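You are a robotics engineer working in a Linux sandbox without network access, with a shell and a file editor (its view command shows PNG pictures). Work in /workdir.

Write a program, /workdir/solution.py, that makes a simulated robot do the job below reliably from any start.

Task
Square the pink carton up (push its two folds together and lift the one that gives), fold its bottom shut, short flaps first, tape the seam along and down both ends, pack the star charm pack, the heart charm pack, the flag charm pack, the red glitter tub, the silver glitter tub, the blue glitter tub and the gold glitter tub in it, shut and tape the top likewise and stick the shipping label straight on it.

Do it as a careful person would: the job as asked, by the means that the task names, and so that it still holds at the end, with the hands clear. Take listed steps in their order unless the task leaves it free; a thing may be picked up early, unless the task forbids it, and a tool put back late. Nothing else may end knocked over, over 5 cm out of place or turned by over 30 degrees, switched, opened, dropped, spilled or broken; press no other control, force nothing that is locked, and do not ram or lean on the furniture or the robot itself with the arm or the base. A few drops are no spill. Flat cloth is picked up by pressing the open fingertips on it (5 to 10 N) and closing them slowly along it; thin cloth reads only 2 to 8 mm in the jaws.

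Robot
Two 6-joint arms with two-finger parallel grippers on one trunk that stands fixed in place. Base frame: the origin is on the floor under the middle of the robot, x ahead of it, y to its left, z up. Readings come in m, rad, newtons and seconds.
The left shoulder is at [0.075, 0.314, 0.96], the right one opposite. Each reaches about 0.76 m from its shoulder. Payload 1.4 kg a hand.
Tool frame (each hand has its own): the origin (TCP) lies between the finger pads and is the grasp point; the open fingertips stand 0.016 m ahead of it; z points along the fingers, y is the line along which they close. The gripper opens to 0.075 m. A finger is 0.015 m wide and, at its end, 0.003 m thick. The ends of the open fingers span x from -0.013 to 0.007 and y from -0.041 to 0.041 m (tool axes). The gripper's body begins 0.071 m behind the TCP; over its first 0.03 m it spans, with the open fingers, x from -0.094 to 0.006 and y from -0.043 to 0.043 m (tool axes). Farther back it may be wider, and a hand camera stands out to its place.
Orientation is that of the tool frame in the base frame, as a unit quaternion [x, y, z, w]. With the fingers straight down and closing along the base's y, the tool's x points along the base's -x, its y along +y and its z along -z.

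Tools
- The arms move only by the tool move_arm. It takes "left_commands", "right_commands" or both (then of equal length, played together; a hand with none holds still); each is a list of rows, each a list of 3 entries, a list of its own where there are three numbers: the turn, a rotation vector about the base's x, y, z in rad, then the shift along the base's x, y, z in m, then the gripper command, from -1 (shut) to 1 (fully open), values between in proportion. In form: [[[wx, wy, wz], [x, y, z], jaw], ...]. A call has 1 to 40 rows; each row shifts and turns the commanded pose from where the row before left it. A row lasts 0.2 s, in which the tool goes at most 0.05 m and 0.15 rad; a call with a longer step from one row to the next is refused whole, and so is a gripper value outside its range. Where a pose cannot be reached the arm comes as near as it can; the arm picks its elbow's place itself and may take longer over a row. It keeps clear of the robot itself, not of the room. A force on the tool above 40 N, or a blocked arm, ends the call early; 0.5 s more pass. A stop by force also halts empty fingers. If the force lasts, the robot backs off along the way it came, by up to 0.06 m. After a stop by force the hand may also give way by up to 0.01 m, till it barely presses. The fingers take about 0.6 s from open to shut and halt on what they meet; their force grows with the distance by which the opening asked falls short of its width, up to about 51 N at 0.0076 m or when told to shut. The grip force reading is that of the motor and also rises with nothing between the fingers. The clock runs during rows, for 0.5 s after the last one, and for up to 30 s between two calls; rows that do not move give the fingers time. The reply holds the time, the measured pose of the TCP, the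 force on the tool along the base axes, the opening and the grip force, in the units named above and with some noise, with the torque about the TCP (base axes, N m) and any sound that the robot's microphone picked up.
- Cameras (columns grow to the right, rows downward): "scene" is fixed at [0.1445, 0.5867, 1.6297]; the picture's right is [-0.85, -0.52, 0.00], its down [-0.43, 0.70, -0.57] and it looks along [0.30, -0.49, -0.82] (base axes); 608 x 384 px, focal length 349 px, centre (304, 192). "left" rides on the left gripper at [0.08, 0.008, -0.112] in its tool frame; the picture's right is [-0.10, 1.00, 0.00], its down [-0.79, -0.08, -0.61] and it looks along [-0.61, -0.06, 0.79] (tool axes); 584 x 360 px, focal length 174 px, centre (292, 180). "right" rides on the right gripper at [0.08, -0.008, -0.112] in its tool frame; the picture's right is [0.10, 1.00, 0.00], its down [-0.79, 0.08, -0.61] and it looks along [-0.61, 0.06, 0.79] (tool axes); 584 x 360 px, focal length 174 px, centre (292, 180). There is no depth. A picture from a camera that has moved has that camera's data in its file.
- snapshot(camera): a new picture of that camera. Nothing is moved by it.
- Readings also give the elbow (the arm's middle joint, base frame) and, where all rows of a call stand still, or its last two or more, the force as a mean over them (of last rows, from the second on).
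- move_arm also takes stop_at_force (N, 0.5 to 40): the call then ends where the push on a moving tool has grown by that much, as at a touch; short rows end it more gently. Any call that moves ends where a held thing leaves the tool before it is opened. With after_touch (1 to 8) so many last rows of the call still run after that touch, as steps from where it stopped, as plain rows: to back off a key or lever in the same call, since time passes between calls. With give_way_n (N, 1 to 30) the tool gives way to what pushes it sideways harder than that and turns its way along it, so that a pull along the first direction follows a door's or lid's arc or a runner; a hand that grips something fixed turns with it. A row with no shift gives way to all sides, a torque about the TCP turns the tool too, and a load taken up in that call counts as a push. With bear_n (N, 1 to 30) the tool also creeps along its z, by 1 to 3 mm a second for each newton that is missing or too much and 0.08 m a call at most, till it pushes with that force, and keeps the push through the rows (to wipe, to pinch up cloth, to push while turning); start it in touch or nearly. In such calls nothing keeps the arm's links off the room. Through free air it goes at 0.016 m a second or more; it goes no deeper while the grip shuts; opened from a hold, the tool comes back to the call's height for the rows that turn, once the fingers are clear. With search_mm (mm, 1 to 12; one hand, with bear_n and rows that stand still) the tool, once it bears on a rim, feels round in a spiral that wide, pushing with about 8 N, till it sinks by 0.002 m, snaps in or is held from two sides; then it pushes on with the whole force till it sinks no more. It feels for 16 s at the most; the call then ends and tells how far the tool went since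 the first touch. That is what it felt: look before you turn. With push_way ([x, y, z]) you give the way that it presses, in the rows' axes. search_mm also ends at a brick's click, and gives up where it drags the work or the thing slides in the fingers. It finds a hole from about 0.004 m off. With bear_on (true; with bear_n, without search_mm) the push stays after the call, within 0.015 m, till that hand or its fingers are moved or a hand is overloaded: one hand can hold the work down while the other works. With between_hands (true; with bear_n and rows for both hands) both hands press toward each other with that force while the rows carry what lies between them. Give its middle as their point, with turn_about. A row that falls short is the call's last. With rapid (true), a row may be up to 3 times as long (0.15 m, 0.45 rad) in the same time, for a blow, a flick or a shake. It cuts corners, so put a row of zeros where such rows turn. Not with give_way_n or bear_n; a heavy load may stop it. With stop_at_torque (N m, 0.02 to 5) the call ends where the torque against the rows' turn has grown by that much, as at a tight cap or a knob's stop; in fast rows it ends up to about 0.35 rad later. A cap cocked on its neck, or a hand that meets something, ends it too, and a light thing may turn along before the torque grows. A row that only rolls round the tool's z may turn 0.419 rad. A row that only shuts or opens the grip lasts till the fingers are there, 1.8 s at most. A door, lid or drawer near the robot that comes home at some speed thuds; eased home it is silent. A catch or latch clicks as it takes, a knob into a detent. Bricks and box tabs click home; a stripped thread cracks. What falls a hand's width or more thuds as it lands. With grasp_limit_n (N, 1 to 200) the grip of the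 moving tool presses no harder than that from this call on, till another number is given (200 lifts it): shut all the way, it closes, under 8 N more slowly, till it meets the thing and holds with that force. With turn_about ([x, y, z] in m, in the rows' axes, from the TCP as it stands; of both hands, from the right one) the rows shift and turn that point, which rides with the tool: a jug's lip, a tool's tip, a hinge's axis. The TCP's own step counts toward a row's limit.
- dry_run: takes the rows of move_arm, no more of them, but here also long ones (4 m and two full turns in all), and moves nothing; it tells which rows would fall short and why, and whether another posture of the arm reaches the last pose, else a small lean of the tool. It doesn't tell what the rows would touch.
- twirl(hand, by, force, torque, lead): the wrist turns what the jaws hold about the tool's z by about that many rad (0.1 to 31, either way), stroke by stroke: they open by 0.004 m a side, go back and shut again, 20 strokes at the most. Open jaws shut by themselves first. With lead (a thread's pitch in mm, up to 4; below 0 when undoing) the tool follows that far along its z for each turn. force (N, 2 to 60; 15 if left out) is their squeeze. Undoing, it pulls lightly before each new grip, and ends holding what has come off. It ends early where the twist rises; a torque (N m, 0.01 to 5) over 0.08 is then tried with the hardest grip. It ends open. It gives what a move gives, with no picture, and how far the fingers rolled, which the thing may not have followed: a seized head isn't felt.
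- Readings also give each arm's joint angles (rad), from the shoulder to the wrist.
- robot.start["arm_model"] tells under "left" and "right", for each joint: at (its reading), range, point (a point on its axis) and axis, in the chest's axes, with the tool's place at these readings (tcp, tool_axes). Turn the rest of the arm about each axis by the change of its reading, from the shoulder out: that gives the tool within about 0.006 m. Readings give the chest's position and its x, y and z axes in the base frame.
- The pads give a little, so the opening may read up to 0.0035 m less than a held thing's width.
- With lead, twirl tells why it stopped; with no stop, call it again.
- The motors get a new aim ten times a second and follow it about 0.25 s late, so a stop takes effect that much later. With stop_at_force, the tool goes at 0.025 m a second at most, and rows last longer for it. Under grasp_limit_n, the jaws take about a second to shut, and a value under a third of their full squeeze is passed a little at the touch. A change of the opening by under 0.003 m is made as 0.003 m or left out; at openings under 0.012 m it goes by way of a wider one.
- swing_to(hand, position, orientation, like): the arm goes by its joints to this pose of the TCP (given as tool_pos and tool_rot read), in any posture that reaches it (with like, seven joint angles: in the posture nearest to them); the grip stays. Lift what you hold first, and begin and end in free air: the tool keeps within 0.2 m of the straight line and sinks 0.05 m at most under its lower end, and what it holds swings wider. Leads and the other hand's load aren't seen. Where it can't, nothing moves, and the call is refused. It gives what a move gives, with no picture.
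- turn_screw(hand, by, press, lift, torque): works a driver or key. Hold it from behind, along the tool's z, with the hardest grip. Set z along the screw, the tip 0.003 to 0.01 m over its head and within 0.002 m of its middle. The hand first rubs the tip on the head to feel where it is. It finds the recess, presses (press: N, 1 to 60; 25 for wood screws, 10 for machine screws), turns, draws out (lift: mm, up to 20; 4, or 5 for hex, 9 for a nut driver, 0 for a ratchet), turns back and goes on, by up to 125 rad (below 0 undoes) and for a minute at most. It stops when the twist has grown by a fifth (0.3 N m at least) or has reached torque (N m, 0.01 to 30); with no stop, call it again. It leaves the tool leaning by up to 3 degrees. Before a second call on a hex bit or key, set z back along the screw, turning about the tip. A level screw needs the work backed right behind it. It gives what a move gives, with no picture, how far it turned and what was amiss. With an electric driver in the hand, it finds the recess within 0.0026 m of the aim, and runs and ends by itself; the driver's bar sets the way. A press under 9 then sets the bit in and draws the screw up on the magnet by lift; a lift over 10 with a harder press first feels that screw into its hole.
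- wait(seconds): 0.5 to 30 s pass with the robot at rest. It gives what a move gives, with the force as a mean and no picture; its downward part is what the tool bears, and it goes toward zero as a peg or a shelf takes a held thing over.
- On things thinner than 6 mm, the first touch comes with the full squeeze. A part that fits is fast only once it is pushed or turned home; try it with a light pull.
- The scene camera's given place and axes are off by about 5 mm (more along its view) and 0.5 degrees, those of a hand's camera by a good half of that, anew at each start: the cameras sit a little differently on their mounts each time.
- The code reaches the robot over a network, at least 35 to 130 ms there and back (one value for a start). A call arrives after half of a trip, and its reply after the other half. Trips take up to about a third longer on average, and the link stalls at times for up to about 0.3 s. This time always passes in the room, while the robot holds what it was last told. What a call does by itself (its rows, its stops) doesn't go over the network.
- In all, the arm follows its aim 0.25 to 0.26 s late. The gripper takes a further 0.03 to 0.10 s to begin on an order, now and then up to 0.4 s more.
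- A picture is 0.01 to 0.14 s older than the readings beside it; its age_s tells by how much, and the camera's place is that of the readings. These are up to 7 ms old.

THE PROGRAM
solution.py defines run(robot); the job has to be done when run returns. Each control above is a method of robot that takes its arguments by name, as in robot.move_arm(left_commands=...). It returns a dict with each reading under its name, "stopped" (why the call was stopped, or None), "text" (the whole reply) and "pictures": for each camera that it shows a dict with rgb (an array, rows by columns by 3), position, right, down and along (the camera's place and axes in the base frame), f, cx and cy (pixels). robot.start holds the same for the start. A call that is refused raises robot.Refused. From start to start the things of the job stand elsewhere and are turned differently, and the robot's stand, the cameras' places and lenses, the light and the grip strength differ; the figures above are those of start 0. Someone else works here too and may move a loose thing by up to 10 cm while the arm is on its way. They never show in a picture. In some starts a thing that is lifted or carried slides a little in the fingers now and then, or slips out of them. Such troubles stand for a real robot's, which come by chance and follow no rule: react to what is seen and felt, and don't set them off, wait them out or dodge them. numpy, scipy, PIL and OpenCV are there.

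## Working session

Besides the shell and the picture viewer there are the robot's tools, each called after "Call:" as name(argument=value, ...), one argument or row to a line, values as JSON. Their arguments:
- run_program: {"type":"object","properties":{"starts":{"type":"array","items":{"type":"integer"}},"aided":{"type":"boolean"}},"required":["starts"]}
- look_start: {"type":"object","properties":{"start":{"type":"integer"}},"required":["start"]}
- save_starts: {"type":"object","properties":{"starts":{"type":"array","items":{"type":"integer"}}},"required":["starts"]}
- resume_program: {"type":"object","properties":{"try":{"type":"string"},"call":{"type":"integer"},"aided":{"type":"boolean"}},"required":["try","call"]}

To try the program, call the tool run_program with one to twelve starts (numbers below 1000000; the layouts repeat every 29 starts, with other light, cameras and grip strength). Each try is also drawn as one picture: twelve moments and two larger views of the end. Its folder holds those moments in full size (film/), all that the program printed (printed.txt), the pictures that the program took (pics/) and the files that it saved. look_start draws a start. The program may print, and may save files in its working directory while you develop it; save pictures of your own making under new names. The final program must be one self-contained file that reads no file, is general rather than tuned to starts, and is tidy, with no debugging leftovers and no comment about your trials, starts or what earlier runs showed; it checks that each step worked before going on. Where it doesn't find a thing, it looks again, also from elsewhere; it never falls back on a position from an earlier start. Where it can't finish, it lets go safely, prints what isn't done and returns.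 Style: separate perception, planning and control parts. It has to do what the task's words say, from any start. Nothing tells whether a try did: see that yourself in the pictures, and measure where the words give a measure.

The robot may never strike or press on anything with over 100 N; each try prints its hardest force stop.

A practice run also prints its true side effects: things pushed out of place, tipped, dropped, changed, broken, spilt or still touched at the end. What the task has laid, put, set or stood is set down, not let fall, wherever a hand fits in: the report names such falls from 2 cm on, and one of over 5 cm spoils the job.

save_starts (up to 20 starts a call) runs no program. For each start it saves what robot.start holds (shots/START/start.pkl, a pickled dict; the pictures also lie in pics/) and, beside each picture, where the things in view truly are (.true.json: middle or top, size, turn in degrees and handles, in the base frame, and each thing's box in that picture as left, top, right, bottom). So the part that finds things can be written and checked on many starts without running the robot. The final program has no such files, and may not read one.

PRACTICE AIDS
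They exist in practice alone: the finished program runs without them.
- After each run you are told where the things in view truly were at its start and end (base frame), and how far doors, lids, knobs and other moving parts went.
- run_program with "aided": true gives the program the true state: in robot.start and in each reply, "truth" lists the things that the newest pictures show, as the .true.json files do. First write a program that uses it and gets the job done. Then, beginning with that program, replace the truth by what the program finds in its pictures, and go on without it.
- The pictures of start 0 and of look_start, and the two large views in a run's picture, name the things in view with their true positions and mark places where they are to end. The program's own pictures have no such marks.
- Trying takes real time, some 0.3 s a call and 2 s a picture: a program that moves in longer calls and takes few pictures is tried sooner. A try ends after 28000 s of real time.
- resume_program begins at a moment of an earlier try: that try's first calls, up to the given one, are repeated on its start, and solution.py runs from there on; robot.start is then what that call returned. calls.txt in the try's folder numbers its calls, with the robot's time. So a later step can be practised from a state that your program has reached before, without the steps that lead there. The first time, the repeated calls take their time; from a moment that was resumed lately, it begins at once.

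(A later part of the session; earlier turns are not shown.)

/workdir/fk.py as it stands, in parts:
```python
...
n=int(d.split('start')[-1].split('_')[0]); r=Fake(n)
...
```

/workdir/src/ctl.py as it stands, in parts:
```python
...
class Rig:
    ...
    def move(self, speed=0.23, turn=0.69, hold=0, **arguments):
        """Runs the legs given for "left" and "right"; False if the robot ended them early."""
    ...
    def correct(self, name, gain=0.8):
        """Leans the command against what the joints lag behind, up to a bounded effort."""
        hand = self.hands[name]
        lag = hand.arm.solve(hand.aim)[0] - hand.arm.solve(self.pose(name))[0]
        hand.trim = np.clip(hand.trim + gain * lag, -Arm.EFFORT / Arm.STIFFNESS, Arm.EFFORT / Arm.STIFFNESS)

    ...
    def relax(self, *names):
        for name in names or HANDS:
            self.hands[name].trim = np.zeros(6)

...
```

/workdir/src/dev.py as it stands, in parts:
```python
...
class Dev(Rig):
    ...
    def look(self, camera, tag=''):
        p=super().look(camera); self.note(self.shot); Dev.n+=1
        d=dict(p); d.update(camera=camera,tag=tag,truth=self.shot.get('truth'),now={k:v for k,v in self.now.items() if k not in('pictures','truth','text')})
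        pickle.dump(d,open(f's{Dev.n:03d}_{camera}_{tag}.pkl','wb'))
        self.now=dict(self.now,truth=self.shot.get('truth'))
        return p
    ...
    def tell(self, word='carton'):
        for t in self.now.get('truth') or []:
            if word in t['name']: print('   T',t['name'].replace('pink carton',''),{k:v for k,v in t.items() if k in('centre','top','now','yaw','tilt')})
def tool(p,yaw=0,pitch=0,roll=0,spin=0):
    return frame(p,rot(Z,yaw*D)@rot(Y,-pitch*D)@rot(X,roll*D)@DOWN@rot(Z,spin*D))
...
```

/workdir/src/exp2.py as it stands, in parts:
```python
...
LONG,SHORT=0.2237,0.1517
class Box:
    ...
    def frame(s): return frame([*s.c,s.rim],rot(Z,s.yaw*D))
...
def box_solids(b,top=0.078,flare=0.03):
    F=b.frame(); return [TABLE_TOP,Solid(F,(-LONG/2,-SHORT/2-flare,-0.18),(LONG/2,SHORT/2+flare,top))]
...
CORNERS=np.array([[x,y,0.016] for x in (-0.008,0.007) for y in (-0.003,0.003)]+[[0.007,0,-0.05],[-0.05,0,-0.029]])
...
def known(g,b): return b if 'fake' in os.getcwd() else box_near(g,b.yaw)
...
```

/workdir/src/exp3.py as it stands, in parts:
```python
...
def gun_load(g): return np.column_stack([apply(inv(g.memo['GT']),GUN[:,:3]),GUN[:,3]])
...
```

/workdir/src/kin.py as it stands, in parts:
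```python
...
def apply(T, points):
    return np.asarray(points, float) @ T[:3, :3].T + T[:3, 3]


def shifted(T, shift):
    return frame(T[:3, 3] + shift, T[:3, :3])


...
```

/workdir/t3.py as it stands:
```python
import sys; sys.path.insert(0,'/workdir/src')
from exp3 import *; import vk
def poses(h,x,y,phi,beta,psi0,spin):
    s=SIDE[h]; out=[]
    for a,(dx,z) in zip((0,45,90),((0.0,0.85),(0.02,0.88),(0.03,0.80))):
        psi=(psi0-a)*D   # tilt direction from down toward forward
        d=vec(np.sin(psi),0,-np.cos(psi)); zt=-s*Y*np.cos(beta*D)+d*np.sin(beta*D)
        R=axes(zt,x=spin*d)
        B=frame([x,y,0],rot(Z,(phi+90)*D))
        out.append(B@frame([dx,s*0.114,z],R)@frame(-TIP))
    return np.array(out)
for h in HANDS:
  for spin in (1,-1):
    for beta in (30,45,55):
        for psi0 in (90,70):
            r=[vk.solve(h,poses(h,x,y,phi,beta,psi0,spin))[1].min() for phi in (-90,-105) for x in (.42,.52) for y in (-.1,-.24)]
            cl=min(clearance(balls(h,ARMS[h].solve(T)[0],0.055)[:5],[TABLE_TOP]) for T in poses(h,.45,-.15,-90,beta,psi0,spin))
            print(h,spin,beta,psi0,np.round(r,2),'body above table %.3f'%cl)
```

```bash
cd /workdir
tail -3 runs/036_start6/calls.txt
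cat > src/exp4.py <<'E'
from exp3 import *
def gun_back(g,G=None):
    G=g.memo['G'] if G is None else G; T=G@g.memo['GT']; h=g.hands['right']
    g.relax(); g.move(right=g.way('right',shifted(T,0.08*Z),gun_load(g))); g.correct('right')
    g.move(right=shifted(T,0.012*Z),speed=0.1); h.weight=1.5; g.move(right=T,speed=0.04,hold=1); h.weight=0; g.relax(); g.log('gun down',['right'])
    g.move(right=[T,0.6],hold=1); g.move(right=shifted(T,0.09*Z)); g.look('right'); g.tell('gun')
def pinch_R(yaw):
    return {'left':tool([0,0,0],yaw=yaw-62,pitch=48)[:3,:3],'right':tool([0,0,0],yaw=yaw+62,pitch=48)[:3,:3]}
def tip_on(p,n,R):
    low=min(CORNERS[:4],key=lambda c:n@R@c); return frame(p-R@low,R)
def tumble(g,E,height,inset=0.025,F=6):
    """E: frame at the middle of the near bottom edge, x into the box"""
    yaw=np.arctan2(E[1,0],E[0,0])/D; R=pinch_R(yaw); ey=E[:3,1]; H=height-inset; L=np.hypot(H,inset); a0=np.arctan2(inset,H)
    def at(x,z,out=0,f=0,down=0): return {h:(tip_on(apply(E,[x,SIDE[h]*(SHORT/2+0.002+out),z]),SIDE[h]*ey,R[h]),-SIDE[h]*ey*f-down*Z) for h in HANDS}
    g.relax(); g.move(**{h:[-1]+g.way(h,at(inset,H+0.03,0.04)[h][0])+[at(inset,H,0.012)[h]] for h in HANDS}); [g.correct(h) for h in HANDS]; g.log('ready')
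    g.move(**at(inset,H,0.004),speed=0.05); [g.correct(h) for h in HANDS]
    g.move(**at(inset,H,0,F),speed=0.02,hold=1); g.look('scene'); g.log('pinch')
    for a,slide in ((10,0),(20,0),(32,0),(45,0.01),(60,0.035),(75,0.07),(88,0.10)):
        s=at(slide+L*np.sin(a0-a*D),L*np.cos(a0-a*D),0,F,1.0); g.move(**s,speed=0.05); g.look('scene'); g.log(f'a{a}'); g.tell('inside')
    g.move(**at(0.1-H,inset,0.02),speed=0.05); g.move(**at(0.1-H,inset+0.08,0.06)); g.look('scene'); g.log('free')
E
cat > solution.py <<'E'
import sys; sys.path.insert(0,'/workdir/src')
from exp4 import *
def run(robot):
    g=Dev(robot); g.look('left'); b=known(g,Box([0.497,-0.145],-2,1)); b.rim=0.917; g.memo['b']=b; g.solids=box_solids(b,0.005,0)
    gun_back(g)
    E=frame([*b.c,TABLE],rot(Z,b.yaw*D))@frame([-LONG/2-0.002,0,0])
    tumble(g,E,0.179)
    pad()
E
python3 fk.py 036_start6 288.2
```

```text
264 285.1 s snapshot
265 288.2 s move_arm
266 288.3 s snapshot
resumed True time 314 0 warnings
```

```bash
cd /workdir; ls; ls src; wc -l src/*.py; cat solution.py
```

```text
calib.pkl
calib.py
calib2.py
calib3.py
corr.pkl
fake.py
fk.py
lay.py
mont.py
pics
pr.sh
rect.py
runs
shots
solution.py
src
start0
t1.py
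t2.py
t3.py
top.py
up.py
v
vk.py
__pycache__
ctl.py
dev.py
exp.py
exp2.py
exp3.py
exp4.py
kin.py
route.py
vis.py
  184 src/ctl.py
   98 src/dev.py
  106 src/exp.py
  147 src/exp2.py
   28 src/exp3.py
   20 src/exp4.py
  132 src/kin.py
   63 src/route.py
  144 src/vis.py
  922 total
import sys; sys.path.insert(0,'/workdir/src')
from exp4 import *
def run(robot):
    g=Dev(robot); g.look('left'); b=known(g,Box([0.497,-0.145],-2,1)); b.rim=0.917; g.memo['b']=b; g.solids=box_solids(b,0.005,0)
    gun_back(g)
    E=frame([*b.c,TABLE],rot(Z,b.yaw*D))@frame([-LONG/2-0.002,0,0])
    tumble(g,E,0.179)
    pad()
```

```bash
cd /workdir; cat src/kin.py src/ctl.py
```

```text
import numpy as np
from scipy.spatial.transform import Rotation

HANDS = ("left", "right")
SIDE = {"left": 1.0, "right": -1.0}
X, Y, Z = np.eye(3)
DOWN = np.diag([-1.0, 1.0, -1.0])
TABLE = 0.74


def vec(*values):
    return np.array(values, float)


def unit(v):
    return np.asarray(v, float) / np.linalg.norm(v)


def rot(axis, angle):
    return Rotation.from_rotvec(np.asarray(axis, float) * angle).as_matrix()


def rotvec(R):
    return Rotation.from_matrix(R).as_rotvec()


def wrap(angle, period=2 * np.pi):
    return (angle + period / 2) % period - period / 2


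def frame(p=(0, 0, 0), R=None):
    T = np.eye(4)
    T[:3, 3] = p
    if R is not None:
        T[:3, :3] = R
    return T


def inv(T):
    return frame(-T[:3, :3].T @ T[:3, 3], T[:3, :3].T)


def apply(T, points):
    return np.asarray(points, float) @ T[:3, :3].T + T[:3, 3]


def shifted(T, shift):
    return frame(T[:3, 3] + shift, T[:3, :3])


def axes(z, x=None, y=None):
    """The orientation with its z exactly and its x or y as nearly as given."""
    z = unit(z)
    if x is None:
        x = np.cross(y, z)
    x = unit(np.asarray(x, float) - np.dot(x, z) * z)
    return np.column_stack([x, np.cross(z, x), z])


def blend(A, B, s):
    turn = rotvec(B[:3, :3] @ A[:3, :3].T)
    return frame(A[:3, 3] + s * (B[:3, 3] - A[:3, 3]), rot(turn, s) @ A[:3, :3])


def gap(A, B):
    """Distance and angle between two poses."""
    return np.linalg.norm(B[:3, 3] - A[:3, 3]), np.linalg.norm(rotvec(B[:3, :3] @ A[:3, :3].T))


class Arm:
    """Closed-form kinematics of one arm; joint values as the robot reads them, without the fixed third."""

    LOW = vec(-2.583, -1.536, 0.035, -1.536, 0.035, -2.059)
    HIGH = vec(3.019, 2.059, 3.054, 1.536, 3.107, 2.059)
    UPPER, FORE, FORE_TILT = 0.264, np.hypot(0.245, 0.06), np.arctan2(0.06, 0.245)
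    WRIST, TCP = 0.074, vec(0.044, 0.0, 0.1663)
    STIFFNESS = vec(320, 320, 320, 16, 14, 10.5)
    EFFORT = vec(7, 7, 7, 2.2, 1.8, 0.8)
    AHEAD = np.array([[0.0, 0, 1], [0, 1, 0], [-1, 0, 0]])

    def __init__(self, hand):
        self.sign = -SIDE[hand]
        self.base = vec(0.06, 0.3 * SIDE[hand], 0.96)

    def links(self, q):
        """Shoulder, elbow, wrist pitch and wrist centre points, and the tool's pose."""
        R = rot(Z, self.sign * q[0])
        shoulder = self.base + R @ (0.02 * X)
        R = R @ rot(Y, q[1])
        elbow = shoulder + R @ (self.UPPER * Z)
        R = R @ rot(Y, q[2] - np.pi / 2)
        pitch = elbow + R @ vec(0.245, 0, 0.06)
        R = R @ rot(Y, q[3])
        centre = pitch + R @ (self.WRIST * X)
        R = R @ rot(Z, -self.sign * (q[4] - np.pi / 2)) @ rot(X, self.sign * q[5]) @ self.AHEAD
        return shoulder, elbow, pitch, centre, frame(centre + R @ self.TCP, R)

    def pose(self, q):
        return self.links(q)[-1]

    def jacobian(self, q):
        T, columns = self.pose(q), []
        for step in 1e-5 * np.eye(6):
            U = self.pose(q + step)
            columns.append(np.r_[U[:3, 3] - T[:3, 3], rotvec(U[:3, :3] @ T[:3, :3].T)])
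        return np.array(columns).T / 1e-5

    def solve(self, T):
        """Joint values for a pose and the least room (rad) they have to their ends; negative if out of reach."""
        R = T[:3, :3]
        w = T[:3, 3] - R @ self.TCP - self.base
        heading = np.arctan2(w[1], w[0])
        M = rot(Z, -heading) @ R @ self.AHEAD.T
        pitch = np.arctan2(-M[2, 0], M[0, 0])
        yaw = np.arcsin(np.clip(M[1, 0], -1, 1))
        roll = np.arctan2(-M[1, 2], M[1, 1])
        if pitch < -np.pi / 2:
            pitch += 2 * np.pi
        r = np.hypot(w[0], w[1]) - 0.02 - self.WRIST * np.cos(pitch)
        h = w[2] + self.WRIST * np.sin(pitch)
        span = np.hypot(r, h)
        cosine = (span ** 2 - self.UPPER ** 2 - self.FORE ** 2) / (2 * self.UPPER * self.FORE)
        bend = np.arccos(np.clip(cosine, -1, 1))
        q2 = np.arctan2(r, h) - np.arctan2(self.FORE * np.sin(bend), self.UPPER + self.FORE * np.cos(bend))
        q3 = bend + self.FORE_TILT
        q = vec(self.sign * heading, q2, q3, pitch - q2 - q3 + np.pi / 2,
                np.pi / 2 - self.sign * yaw, self.sign * roll)
        room = min((q - self.LOW).min(), (self.HIGH - q).min(), bend - 0.1)
        return q, (room if cosine < 1 else -0.1 - (cosine - 1))


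ARMS = {hand: Arm(hand) for hand in HANDS}
import re
from kin import *

TIP = vec(0.0, 0.0, 0.016)
NO_PUSH = np.zeros(3)


class Hand:
    """What one hand is told to do: its true pose, its jaw and the force it is to exert."""

    def __init__(self, name):
        self.name, self.arm = name, ARMS[name]
        self.offset, self.trim = np.zeros(6), np.zeros(6)
        self.point, self.weight, self.balance = TIP, 0.0, TIP
        self.aim = self.sent = self.jaw = self.lapsed = None
        self.push = NO_PUSH

    def true(self, read):
        q = self.arm.solve(read)[0]
        return self.arm.pose(q + self.offset) @ inv(self.arm.pose(q)) @ read

    def command(self, T, push):
        """The pose to send so that the soft, offset joints come to T while bearing the load and the push."""
        q = self.arm.solve(T)[0]
        change = self.trim - self.offset
        if self.weight or push.any():
            R = T[:3, :3]
            torque = np.cross(R @ self.point, push) + np.cross(R @ self.balance, self.weight * Z)
            change = change + self.arm.jacobian(q).T @ np.r_[push + self.weight * Z, torque] / Arm.STIFFNESS
        return self.arm.pose(q + change) @ inv(self.arm.pose(q)) @ T

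    def steps(self, rows):
        """The rows of move_arm that lead through the given absolute rows."""
        steps, self.lapsed = [], None
        for sent, self.jaw, self.aim, self.push in rows:
            distance, angle = gap(self.sent, sent)
            sent = blend(self.sent, sent, 1 / max(1, distance / 0.0499, angle / 0.1499))
            steps.append([rotvec(sent[:3, :3] @ self.sent[:3, :3].T).tolist(),
                          (sent[:3, 3] - self.sent[:3, 3]).tolist(), float(self.jaw)])
            self.sent = sent
        return steps

    def room(self, T, push=NO_PUSH):
        return min(self.arm.solve(T)[1] + 0.05, self.arm.solve(self.command(T, push))[1])


class Rig:
    """The two arms, moved by absolute poses."""

    def __init__(self, robot):
        self.robot = robot
        self.now = robot.start
        self.hands = {name: Hand(name) for name in HANDS}
        for name, hand in self.hands.items():
            hand.aim = hand.sent = self.read_pose(name)
            hand.jaw = jaw_for(self.width(name))

    def read_pose(self, name):
        return frame(self.now[name + "_tool_pos"], Rotation.from_quat(self.now[name + "_tool_rot"]).as_matrix())

    def pose(self, name):
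        return self.hands[name].true(self.read_pose(name))

    def aim(self, name):
        return self.hands[name].aim

    def set_offsets(self, name, offset):
        hand = self.hands[name]
        hand.offset = offset
        hand.aim = hand.true(hand.sent)

    def joints(self, name):
        return np.delete(np.array(self.now[name + "_joint angles"], float), 2)

    def width(self, name):
        return self.now[name + "_width"]

    def force(self, name):
        return np.array(self.now.get(name + "_mean force", self.now[name + "_contact_force"]), float)

    def states(self, name, legs):
        """The (pose, jaw, push) after each leg; a leg is a pose, a jaw value, a push or a tuple of these."""
        hand = self.hands[name]
        states = [(hand.aim, hand.jaw, hand.push)]
        for leg in legs if isinstance(legs, list) else [legs]:
            parts = {np.ndim(part): part for part in (leg if isinstance(leg, tuple) else [leg])}
            pose, jaw, push = states[-1]
            states.append((parts.get(2, pose), parts.get(0, jaw), parts.get(1, NO_PUSH if 2 in parts else push)))
        return states

    def rows(self, plans, speed, turn):
        """Rows (sent pose, jaw, aim, push) for plans with equally many legs, which the hands run in step."""
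        rows = {name: [] for name in plans}
        sent = {name: self.hands[name].sent for name in plans}
        for index in range(1, len(next(iter(plans.values())))):
            count, extra = 1, {}
            for name, states in plans.items():
                hand, (A, _, a), (B, _, b) = self.hands[name], states[index - 1], states[index]
                extra[name] = inv(hand.command(A, a)) @ sent[name]
                fine = [sent[name]] + [hand.command(blend(A, B, s), a + s * (b - a)) for s in (1 / 3, 2 / 3, 1)]
                distance, angle = 3 * np.max(list(map(gap, fine, fine[1:])), 0)
                count = max(count, distance / 0.046, angle / 0.138, *(vec(*gap(A, B)) / vec(speed, turn) / 0.2))
            count = int(np.ceil(count - 1e-6))
            for name, states in plans.items():
                (A, _, a), (B, jaw, b) = states[index - 1], states[index]
                for s in np.arange(1, count + 1) / count:
                    T, push = blend(A, B, s), a + s * (b - a)
                    sent[name] = self.hands[name].command(T, push) @ blend(extra[name], np.eye(4), s)
                    rows[name].append((sent[name], jaw, T, push))
        return rows

    def move(self, speed=0.23, turn=0.69, hold=0, **arguments):
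        """Runs the legs given for "left" and "right"; False if the robot ended them early."""
        plans = {name: self.states(name, arguments.pop(name)) for name in HANDS if name in arguments}
        if len({len(states) for states in plans.values()}) == 1:
            rows = self.rows(plans, speed, turn)
        else:
            rows = {name: self.rows({name: states}, speed, turn)[name] for name, states in plans.items()}
        count = max(map(len, rows.values())) + hold
        return self.play({name: r + r[-1:] * (count - len(r)) for name, r in rows.items()}, **arguments)

    def play(self, rows, **options):
        count, first = len(next(iter(rows.values()))), 0
        while first < count:
            for name, hand in self.hands.items():
                if name not in rows and hand.lapsed is not None:
                    rows[name], hand.lapsed = [hand.lapsed] * count, None
            commands = {name + "_commands": self.hands[name].steps(rows[name][first:first + 40]) for name in rows}
            self.now = self.robot.move_arm(**commands, **options)
            why = self.now["stopped"] or ("out of reach" if any("out of reach" in key for key in self.now) else "")
            if not why:
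                first += 40
                continue
            carry_on = "left the tool" in why and not any(hand.weight for hand in self.hands.values())
            for name, hand in self.hands.items():
                if name not in rows:
                    hand.lapsed = (hand.sent, hand.jaw, hand.aim, hand.push)
                elif not carry_on:
                    hand.aim, hand.push = self.pose(name), NO_PUSH
                hand.sent = self.read_pose(name)
            if not carry_on:
                return False
            row = re.search(r"row (\d+)", why)
            first = min(first + (int(row[1]) - 1 if row else 39), count - 1)
        return True

    def correct(self, name, gain=0.8):
        """Leans the command against what the joints lag behind, up to a bounded effort."""
        hand = self.hands[name]
        lag = hand.arm.solve(hand.aim)[0] - hand.arm.solve(self.pose(name))[0]
        hand.trim = np.clip(hand.trim + gain * lag, -Arm.EFFORT / Arm.STIFFNESS, Arm.EFFORT / Arm.STIFFNESS)

    def track(self, speed=0.08, **paths):
        """Follows paths leg by leg and corrects the lag after each, so that the soft arms hold them under load."""
        for legs in zip(*paths.values()):
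            if not self.move(speed=speed, **dict(zip(paths, legs))):
                return False
            for name in paths:
                self.correct(name)
        return True

    def relax(self, *names):
        for name in names or HANDS:
            self.hands[name].trim = np.zeros(6)

    def sweep(self, name, goal, start=None):
        """Poses from the commanded one to a goal along a straight line in joint space."""
        arm = ARMS[name]
        start = self.aim(name) if start is None else start
        a, b = arm.solve(start)[0], arm.solve(goal)[0]
        fine = [arm.pose(a + (b - a) * s) for s in np.linspace(0, 1, 13)]
        steps = max(1, int(np.ceil(12 * max(max(d / 0.041, r / 0.123) for d, r in map(gap, fine, fine[1:])))))
        return [arm.pose(a + (b - a) * (i + 1) / steps) for i in range(steps - 1)] + [goal]

    def wait(self, seconds):
        self.now = self.robot.wait(seconds=seconds)

    def look(self, camera):
        self.shot = self.robot.snapshot(camera=camera)
        return self.shot["pictures"][camera]


def jaw_for(opening):
    return float(np.clip(opening / 0.0375 - 1, -1, 1))
```

```bash
cd /workdir; cat src/dev.py src/exp.py src/route.py
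```

```text
import pickle, time, os
from ctl import *
from route import *
np.set_printoptions(precision=4, suppress=True, linewidth=200)
D=np.pi/180
OFF={10:([-0.45,1.9,-1.9,2.7,-0.55,0.45],[0.1,0.55,-1.05,0.9,0.8,-2.8]),6:([-0.8,2.9,-2.15,3.2,-0.6,1.2],[-1.0,1.6,-2.4,3.0,-2.9,-0.8])}
TRACE=[]
def startno(): return int(os.getcwd().split('start')[-1].split('_')[0])
class Dev(Rig):
    n=0
    def __init__(self, robot):
        super().__init__(robot)
        self.truth={}; self.note(robot.start); self.resumed=None
        k=startno()%29
        if k in OFF:
            for h,o in zip(HANDS,OFF[k]): self.set_offsets(h,np.array(o)*D)
        if robot.start['time']>0.5:
            import glob
            for f in sorted(glob.glob(f'/workdir/runs/*_start{startno()}*/trace.pkl')):
                for r in pickle.load(open(f,'rb')):
                    if 'hands' in r and abs(r['t']-robot.start['time'])<0.35 and all(np.linalg.norm(r[h]['read'][:3,3]-self.read_pose(h)[:3,3])<0.002 for h in HANDS): self.resumed=r
            if self.resumed: self.hands=self.resumed['hands']; [h.__dict__.update({**Hand(n).__dict__,**h.__dict__}) for n,h in self.hands.items()]; self.truth={**self.resumed['known'],**self.truth}; self.memo=self.resumed['memo']
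            print('resumed',bool(self.resumed))
        if not self.resumed: self.memo={}
    def note(self, reply):
        for t in reply.get('truth') or []: self.truth[t['name']]=t
    def look(self, camera, tag=''):
        p=super().look(camera); self.note(self.shot); Dev.n+=1
        d=dict(p); d.update(camera=camera,tag=tag,truth=self.shot.get('truth'),now={k:v for k,v in self.now.items() if k not in('pictures','truth','text')})
        pickle.dump(d,open(f's{Dev.n:03d}_{camera}_{tag}.pkl','wb'))
        self.now=dict(self.now,truth=self.shot.get('truth'))
        return p
    def play(self,rows,**o):
        for h,r in rows.items():
            for sent,*_ in r:
                q,room=ARMS[h].solve(sent)
                if room<0: print('UNREACHABLE',h,sent[:3,3].round(3),q.round(2),round(room,2)); break
        ok=super().play(rows,**o); self.note(self.now)
        if not ok: print('STOP',str(self.now['stopped'])[:90],[(k[:12],v[:90]) for k,v in self.now.items() if 'out of reach' in k])
        ex={k:v for k,v in self.now.items() if not k.startswith(('left','right','chest','time','text','truth','pictures','stopped','stops so far'))}
        if ex: print('    ',str(ex)[:200])
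        import copy
        TRACE.append(dict(t=self.now['time'],ok=ok,hands=copy.deepcopy(self.hands),known=dict(self.truth),memo=copy.deepcopy(self.memo),**{h:dict(read=self.read_pose(h),T=self.pose(h),F=self.force(h),w=self.width(h)) for h in HANDS}))
        return ok
    solids=[TABLE_TOP]
    def way(self,h,goal,load=(),other=True):
        o=[x for x in HANDS if x!=h][0]
        ob=balls(o,ARMS[o].solve(self.aim(o))[0],self.width(o)) if other else None
        p,short=route(h,self.aim(h),goal,self.solids,self.width(h),load,ob)
        if short>0.012: print('WARN tight route',h,round(short,3))
        return p
    def resync(self,h,T):
        H=self.hands[h]; H.trim=np.zeros(6); S=H.command(T,NO_PUSH)
        if 'fake' in os.getcwd(): return self.move(**{h:T})
        self.now=self.robot.swing_to(hand=h,position=S[:3,3].tolist(),orientation=Rotation.from_matrix(S[:3,:3]).as_quat().tolist())
        H.sent,H.aim,H.push,H.lapsed=S,T,NO_PUSH,None
    def st(self):
        o=[]
        for t in self.now.get('truth') or []:
            k=t['name']
            if k=='pink carton': o.append(f"C{t['centre']} y{t['yaw']:.0f} t{t['tilt']}")
            elif 'carton' in k and 'now' in t and abs(t['now'])>0.7: o.append(''.join(w[0] for w in k.split()[2:])+f"={t['now']:.0f}")
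        return ' '.join(sorted(o))
    def log(self,tag,hands=HANDS):
        s=f"[{self.now['time']:.1f}] {tag:6s}"
        I=lambda v:','.join(str(int(round(x))) for x in v)
        for h in hands:
            P=self.pose(h);A=self.aim(h)
            s+=f" {h[0]}({I(P[:3,3]*1e3)}) e({I((P[:3,3]-A[:3,3])*1e3)}) F({I(self.force(h))})"
            H=self.hands[h]; q=H.arm.solve(self.read_pose(h))[0]; tau=Arm.STIFFNESS*(H.arm.solve(H.sent)[0]-q)
            s+=' T('+','.join('%.1f'%t for t in tau)+')'
        print(s,'|',self.st(),flush=True)
    def tell(self, word='carton'):
        for t in self.now.get('truth') or []:
            if word in t['name']: print('   T',t['name'].replace('pink carton',''),{k:v for k,v in t.items() if k in('centre','top','now','yaw','tilt')})
def tool(p,yaw=0,pitch=0,roll=0,spin=0):
    return frame(p,rot(Z,yaw*D)@rot(Y,-pitch*D)@rot(X,roll*D)@DOWN@rot(Z,spin*D))
def tip(p,at=(0,0),**k):
    return tool(p,**k)@frame([-at[0],-at[1],-0.016])
def eye(at,d,hand='left',**k):
    T=tool([0,0,0],**k); s=SIDE[hand]
    return shifted(T,np.asarray(at)-apply(T,vec(0.08,0.008*s,-0.112)+d*vec(-np.sin(15*D),0,np.cos(15*D))))
def pad():
    pickle.dump(TRACE,open('trace.pkl','wb'))
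    print(' '*2600+'.')
ROLLER=vec(.1435,-.0525,0)
def gunpose(B,s,z,th):
    R=B[:3,:3]@rot(Y,th*D)@rot(X,90*D)
    return frame(apply(B,[s,0,z])-R@ROLLER,R)
def take_gun(g,gam=15,at=-0.058):
    t=g.truth.get('blue tape gun') or dict(centre=[0.444,-0.576,0.769],yaw=10)
    G=frame(t['centre'],rot(Z,t['yaw']*D)); GT=tool([at,-.017,-.008],pitch=gam); T=G@GT
    g.move(right=[(shifted(T,[0,0,0.07]),1)]); g.move(right=T,speed=0.1,hold=1); g.move(right=-1,hold=4)
    GT=inv(G)@g.pose('right'); GT[1,3]=-0.017
    h=g.hands['right']; h.weight=3.6; h.balance=apply(inv(GT),[0.03,0,0]); h.point=apply(inv(GT),ROLLER)
    g.memo['GT']=GT; g.memo['G']=G
    g.move(right=shifted(T,[0,0,0.14]),speed=0.15)
    return GT
from dev import *
def flat_frame(g):
    ins=g.truth['pink carton inside']; yaw=(ins['yaw']+90)
    return frame(ins['top'][:2]+[TABLE],rot(Z,yaw*D))@frame([0.045,0,0])
def square(g,xl=-0.02,top=145):
    C=flat_frame(g); ey=C[:3,1]; W=0.05
    L=lambda y,z: C@tip([xl,y,z],at=(0.007,-0.003),yaw=15,pitch=20,roll=-38)
    def R(y,z,roll=35,yaw=12,pitch=25): return C@tip([xl,y,z],at=(-0.008,-W/2),yaw=yaw,pitch=pitch,roll=roll)
    g.move(left=g.sweep('left',L(0.122,0.07))+[-1],right=g.sweep('right',R(-0.274,0.09))+[jaw_for(W)]); g.look('right'); g.log('above')
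    g.move(left=[L(0.12,0.02),L(0.12,-0.008)],right=[R(-0.274,0.025),R(-0.274,-0.003)],speed=0.1,hold=1); g.log('down')
    dl=(g.pose('left')-L(0.12,0.0037))[:3,3]; dr=(g.pose('right')-R(-0.274,0.008))[:3,3]; print(dl,dr)
    Lp=shifted(L(0.12,0.0037),dl)
    g.move(left=(Lp,-8*Z),right=[shifted(R(-0.25,0.008),Z*dr[2])],speed=0.05)
    g.move(left=(Lp,-8*Z-8*ey),right=(shifted(R(-0.25,0.008),Z*dr[2]),8*ey),speed=0.05,hold=1); g.log('touch')
    Lp=g.pose('left'); Rp=g.pose('right'); fold=apply(inv(C)@Rp,[-0.008,-W/2,0.016])[1:]; print('fold',fold)
    hinge=fold+0.152*vec(np.cos(2*D),-np.sin(2*D))
    def at(a):
        c=hinge+0.152*vec(-np.cos(a*D),np.sin(a*D)); k=np.clip((a-25)/50,0,1)
        roll=np.interp(a,[20,60,90,145],[35,45,45,20]); r=roll*D
        z=vec(np.sin(r),-np.cos(r)); y=vec(np.cos(r),np.sin(r))
        depth=k*W/2/np.tan(max(a,90)/2*D); side=np.interp(a,[60,90],[0,W/2])
        p=c+depth*z-side*y
        diag=unit(hinge+[0.22,0]-c); F=np.interp(a,[12,30,60,100,110],[20,10,4,4,6])
        d=vec(0,*diag) if a<=100 else unit(vec(0,0.3,-1))
        return R(*p,roll=roll,yaw=12*(1-k),pitch=25-10*k),C[:3,:3]@d*F
    g.move(left=(Lp,-10*Z-20*ey),right=at(2),speed=0.05); g.log('push')
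    for seg in ((7,12),(20,30),(45,60),(75,90),(100,)):
        g.move(left=[(Lp,-8*Z-ey*np.dot(at(a)[1],ey)) for a in seg],right=[at(a) for a in seg],speed=0.1); g.log('a%d'%seg[-1])
    g.look('scene')
    g.move(right=at(108)); g.log('a108')
    g.move(left=[shifted(Lp,ey*0.012+0.012*Z),shifted(Lp,ey*0.09+0.08*Z)]); g.log('free'); g.look('left')
    for seg in ((120,130),(top,)):
        g.move(right=[at(a) for a in seg],speed=0.1); g.log('a%d'%seg[-1])
    g.look('scene')
    g.move(right=[at(120),at(100)[0],shifted(at(90)[0],0.03*Z-0.03*ey)],speed=0.15); g.log('rel')
    g.wait(2); g.look('left'); g.log('rest'); g.tell()
def tube_frame(g):
    ins=g.truth['pink carton inside']; yaw=(ins['yaw']+90)
    return frame(ins['top'][:2]+[TABLE],rot(Z,yaw*D))@frame([0.045,0,0])
def stand_up(g,place,phi=0,be=50,al=15):
    C=tube_frame(g); top=g.truth['pink carton back wall']['centre']; y=apply(inv(C),top)[1]
    H=C@frame([-0.052,y,0.155])                      # hinge of the upper flap
    HT=frame([-0.055,0,0],axes(rot(Z,al*D)@X,y=-Z))              # tool in the flap's frame
    F=H@frame(R=rot(Y,be*D)); T=F@HT
    edge=apply(H,[-0.075,0,0]); z=T[:3,2]; n=-T[:3,1]
    T0=frame(edge+0.012*z+0.022*n,T[:3,:3])
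    g.move(right=g.sweep('right',shifted(T0,-0.06*z))+[1]); g.look('right'); g.log('pre')
    g.move(right=[T0],speed=0.1); g.log('in')
    g.move(right=[(shifted(T,0.008*z),0.0)],speed=0.05); g.move(right=-1,hold=3); g.log('grip'); print(g.width('right')); g.look('scene')
    T=g.aim('right'); F=T@inv(HT)
    B=frame([*place,TABLE],rot(Z,phi*D))
    E=lambda t,dy,dz: B@frame([0,-0.0765+dy,0.181+dz],rot(Z,-90*D)@rot(Y,t*D))@HT
    g.move(right=[shifted(T,0.1*Z)],speed=0.12); g.log('up'); g.wait(1); g.look('right'); g.log('up')
    M=blend(shifted(T,0.1*Z),E(100,0.02,0.06),0.5)
    g.move(right=[shifted(M,0.02*Z),E(105,0.03,0.05)],turn=0.5); g.log('turned'); g.wait(1); g.look('scene'); g.look('right'); g.log('turned')
    g.move(right=[E(105,0.0,0.004),E(90,0,0.003)],speed=0.04,hold=1); g.look('scene'); g.log('set')
    g.move(right=[0.0,shifted(E(90,0,0.003),0.04*Z)],hold=2); g.look('scene'); g.log('let go'); g.tell()
    g.memo['B']=B
def flap(p,n,a,s=0,t=0,out=0):
    """point on a flap with hinge middle p and outward normal n; returns point, along-flap, outer normal"""
    u=np.cos(a*D)*Z-np.sin(a*D)*n; w=np.cos(a*D)*n+np.sin(a*D)*Z
    return p+s*u+out*w+t*np.cross(Z,n),u,w
def walls(g):
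    c={k:np.array(g.truth[f'pink carton {k} wall' if k!='front' else 'pink carton']['centre']) for k in ('front','back','left','right')}
    ex=unit((c['left']-c['right'])*[1,1,0]); ey=unit((c['front']-c['back'])*[1,1,0])
    return dict(far=(c['left']+0.047*Z,np.cross(ey,Z)),near=(c['right']+0.047*Z,-np.cross(ey,Z)),left=(c['front']+0.051*Z,np.cross(Z,ex)),right=(c['back']+0.051*Z,-np.cross(Z,ex)))
def hold_flap(g,hand,p,n,a=-25,al=25,t=0):
    def P(a0,s,out=0):
        q,u,w=flap(p,n,a,s,t); e=np.cross(Z,n); e=e*np.sign(e[0])
        z=-u*np.cos(al*D)+e*np.sin(al*D)
        return frame(flap(p,n,a0,s,t,out)[0],axes(z,y=w*SIDE[hand]))
    g.move(**{hand:g.sweep(hand,shifted(P(0,0.12),0.02*n))+[0.6]}); g.move(**{hand:[P(0,0.055)]},speed=0.1)
    g.move(**{hand:[(P(a,0.055),-0.5),-1]},speed=0.05,hold=3); g.log('held'); print(g.width(hand))
def stand_up2(g,place,phi=-90,be=50):
    C=tube_frame(g); top=g.truth['pink carton back wall']['centre']; y=apply(inv(C),top)[1]
    H=C@frame([-0.052,y,0.155]); HT=frame([-0.055,0,0],axes(X,y=-Z))
    R=(H@frame(R=rot(Y,be*D))@HT)[:3,:3]; z=R[:,2]; n=-R[:,1]
    edge=apply(H,[-0.075,0,0]); T0=frame(edge+0.018*z+0.02*n,R)
    g.move(right=g.sweep('right',shifted(T0,-0.06*z))+[1]); g.move(right=[T0],speed=0.1); g.log('in')
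    T1=frame(edge+0.02*z+0.05*Z+0.012*X,R)
    g.move(right=[(blend(T0,T1,0.5),0.0),(T1,-1)],speed=0.04,hold=3); g.look('scene'); g.log('grip'); print(g.width('right'))
    B=frame([*place,TABLE],rot(Z,phi*D))
    E=lambda t,dy,dz: B@frame([0,-0.0765+dy,0.181+dz],rot(Z,-90*D)@rot(Y,t*D))@HT
    U=shifted(T1,0.1*Z); F=E(107,0.03,0.055)
    M=tool((U[:3,3]+F[:3,3])/2+[-0.03,0,0.04],pitch=30,roll=-10)
    g.move(right=[U],speed=0.12); g.move(right=[M]); g.look('scene'); g.log('mid'); g.move(right=[F]); g.look('scene'); g.log('turned')
    g.move(right=[E(105,0.0,0.008),E(90,0,0.007)],speed=0.04,hold=1); g.log('set')
    g.move(right=[0.2,shifted(E(90,0,0.007),0.05*Z)],hold=1); g.look('scene'); g.log('let go')
def press(p,n,a,s,t,R,out=0.0):
    q,u,w=flap(p,n,a,s,t,0.004+out)
    low=min(w@R@vec(x,y,0) for x in (-0.008,0.007) for y in (-0.003,0.003))
    return frame(q-low*w,R)@frame([0,0,-0.016])
def leaning(n,lean,side):
    e=np.cross(Z,n); e=e*np.sign(e[0])
    return axes(-Z-n*np.tan(lean*D)+e*np.tan(side*D),x=n)
def fold_pair(g,WL,WR,top,s=0.052,side=(25,15),t=(0.02,0.01)):
    P={}
    for h,(p,n),sd,tt in zip(HANDS,(WL,WR),side,t):
        R=leaning(n,30,sd); tt*=np.sign(np.cross(Z,n)[0])
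        P[h]=lambda a,s=s,out=0,p=p,n=n,R=R,tt=tt: press(p,n,a,s,tt,R,out)
    g.move(**{h:[-1]+g.sweep(h,P[h](0,0.11,0.035)) for h in HANDS}); g.move(**{h:P[h](0,s,0.02) for h in HANDS},speed=0.15); g.look('right'); g.look('left'); g.log('ready')
    a0=0
    for a1 in (45,90,top):
        if a1>a0: g.move(**{h:[P[h](a) for a in np.linspace(a0,a1,4)] for h in HANDS},speed=0.06); g.look('scene'); g.log(f'at{a1}')
        a0=a1
    return P
from kin import *


class Solid:
    """A box-shaped obstacle between two corners given in a frame."""

    def __init__(self, T, low, high):
        self.back, self.low, self.high = inv(T), np.array(low, float), np.array(high, float)

    def distance(self, points):
        p = apply(self.back, points)
        beyond = np.maximum(self.low - p, p - self.high)
        return np.linalg.norm(np.maximum(beyond, 0), axis=1) + np.minimum(beyond.max(1), 0)


TABLE_TOP = Solid(frame(), (0.1, -1.5, 0.0), (1.5, 1.5, TABLE))
HAND_BALLS = np.array([(-0.035, 0.0, -0.052, 0.036), (-0.044, 0.0, -0.1, 0.052), (-0.044, 0.0, -0.14, 0.048),
                       (0.04, 0.0, -0.125, 0.028), (0.08, 0.0, -0.122, 0.032)])
FINGER_BALLS = np.array([(-0.002, 0.002, 0.009, 0.009), (-0.008, 0.005, -0.008, 0.015), (-0.02, 0.006, -0.03, 0.024)])


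def balls(hand, q, width, load=()):
    """Spheres (x, y, z, radius) that wrap an arm, its hand and what it carries."""
    _, elbow, pitch, centre, T = ARMS[hand].links(q)
    fingers = [(FINGER_BALLS + [0, width / 2, 0, 0]) * [1, side, 1, 1] for side in (1, -1)]
    local = np.vstack([HAND_BALLS, *fingers, np.reshape(load, (-1, 4))])
    arm = [[*(elbow + s * (pitch - elbow)), 0.045] for s in np.linspace(0, 1, 5)] + [[*centre, 0.045]]
    return np.vstack([np.column_stack([apply(T, local[:, :3]), local[:, 3]]), arm])


def clearance(own, solids, other=None):
    least = min((solid.distance(own[:, :3]) - own[:, 3]).min() for solid in solids)
    if other is not None:
        between = np.linalg.norm(own[:, None, :3] - other[:, :3], axis=2) - own[:, 3:] - other[:, 3]
        least = min(least, between.min())
    return least


def route(hand, start, goal, solids, width, load=(), other=None, margin=0.03):
    """Poses that lead from start to goal by the joints, with the arm raised as much as the obstacles ask for."""
    arm = ARMS[hand]
    a, b = arm.solve(start)[0], arm.solve(goal)[0]
    free = lambda q: clearance(balls(hand, q, width, load), solids, other)
    wanted = min(margin, free(a) - 0.002), min(margin, free(b) - 0.002)
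    s = np.linspace(0, 1, 41)
    need = np.minimum(np.interp(s, [0, 0.05, 0.2], [wanted[0], wanted[0], margin]),
                      np.interp(s, [0.8, 0.95, 1], [margin, wanted[1], wanted[1]]))
    best = None
    for rise in (0, 0.07, 0.14, 0.22, 0.32, 0.45, 0.6):
        for delay in (0.0, 0.2) if rise else (0.0,):
            along = np.clip((s - delay) / (1 - 2 * delay), 0, 1)
            along = along if not delay else along * along * (3 - 2 * along)
            path = a + np.outer(along, b - a) - np.outer(rise * np.sin(np.pi * s).clip(0) ** 0.7, np.eye(6)[1])
            short = max(n - free(q) for n, q in zip(need, path))
            if best is None or short < best[0] - 0.002:
                best = short, path
        if best[0] <= 0:
            break
    poses = [arm.pose(q) for q in best[1]]
    length = np.cumsum([0] + [max(d / 0.041, r / 0.123) for d, r in map(gap, poses, poses[1:])])
    marks = np.linspace(0, length[-1], int(np.ceil(length[-1])) + 1)[1:-1]
    between = [arm.pose(np.array([np.interp(mark, length, joint) for joint in best[1].T])) for mark in marks]
    return between + [goal], best[0]
```

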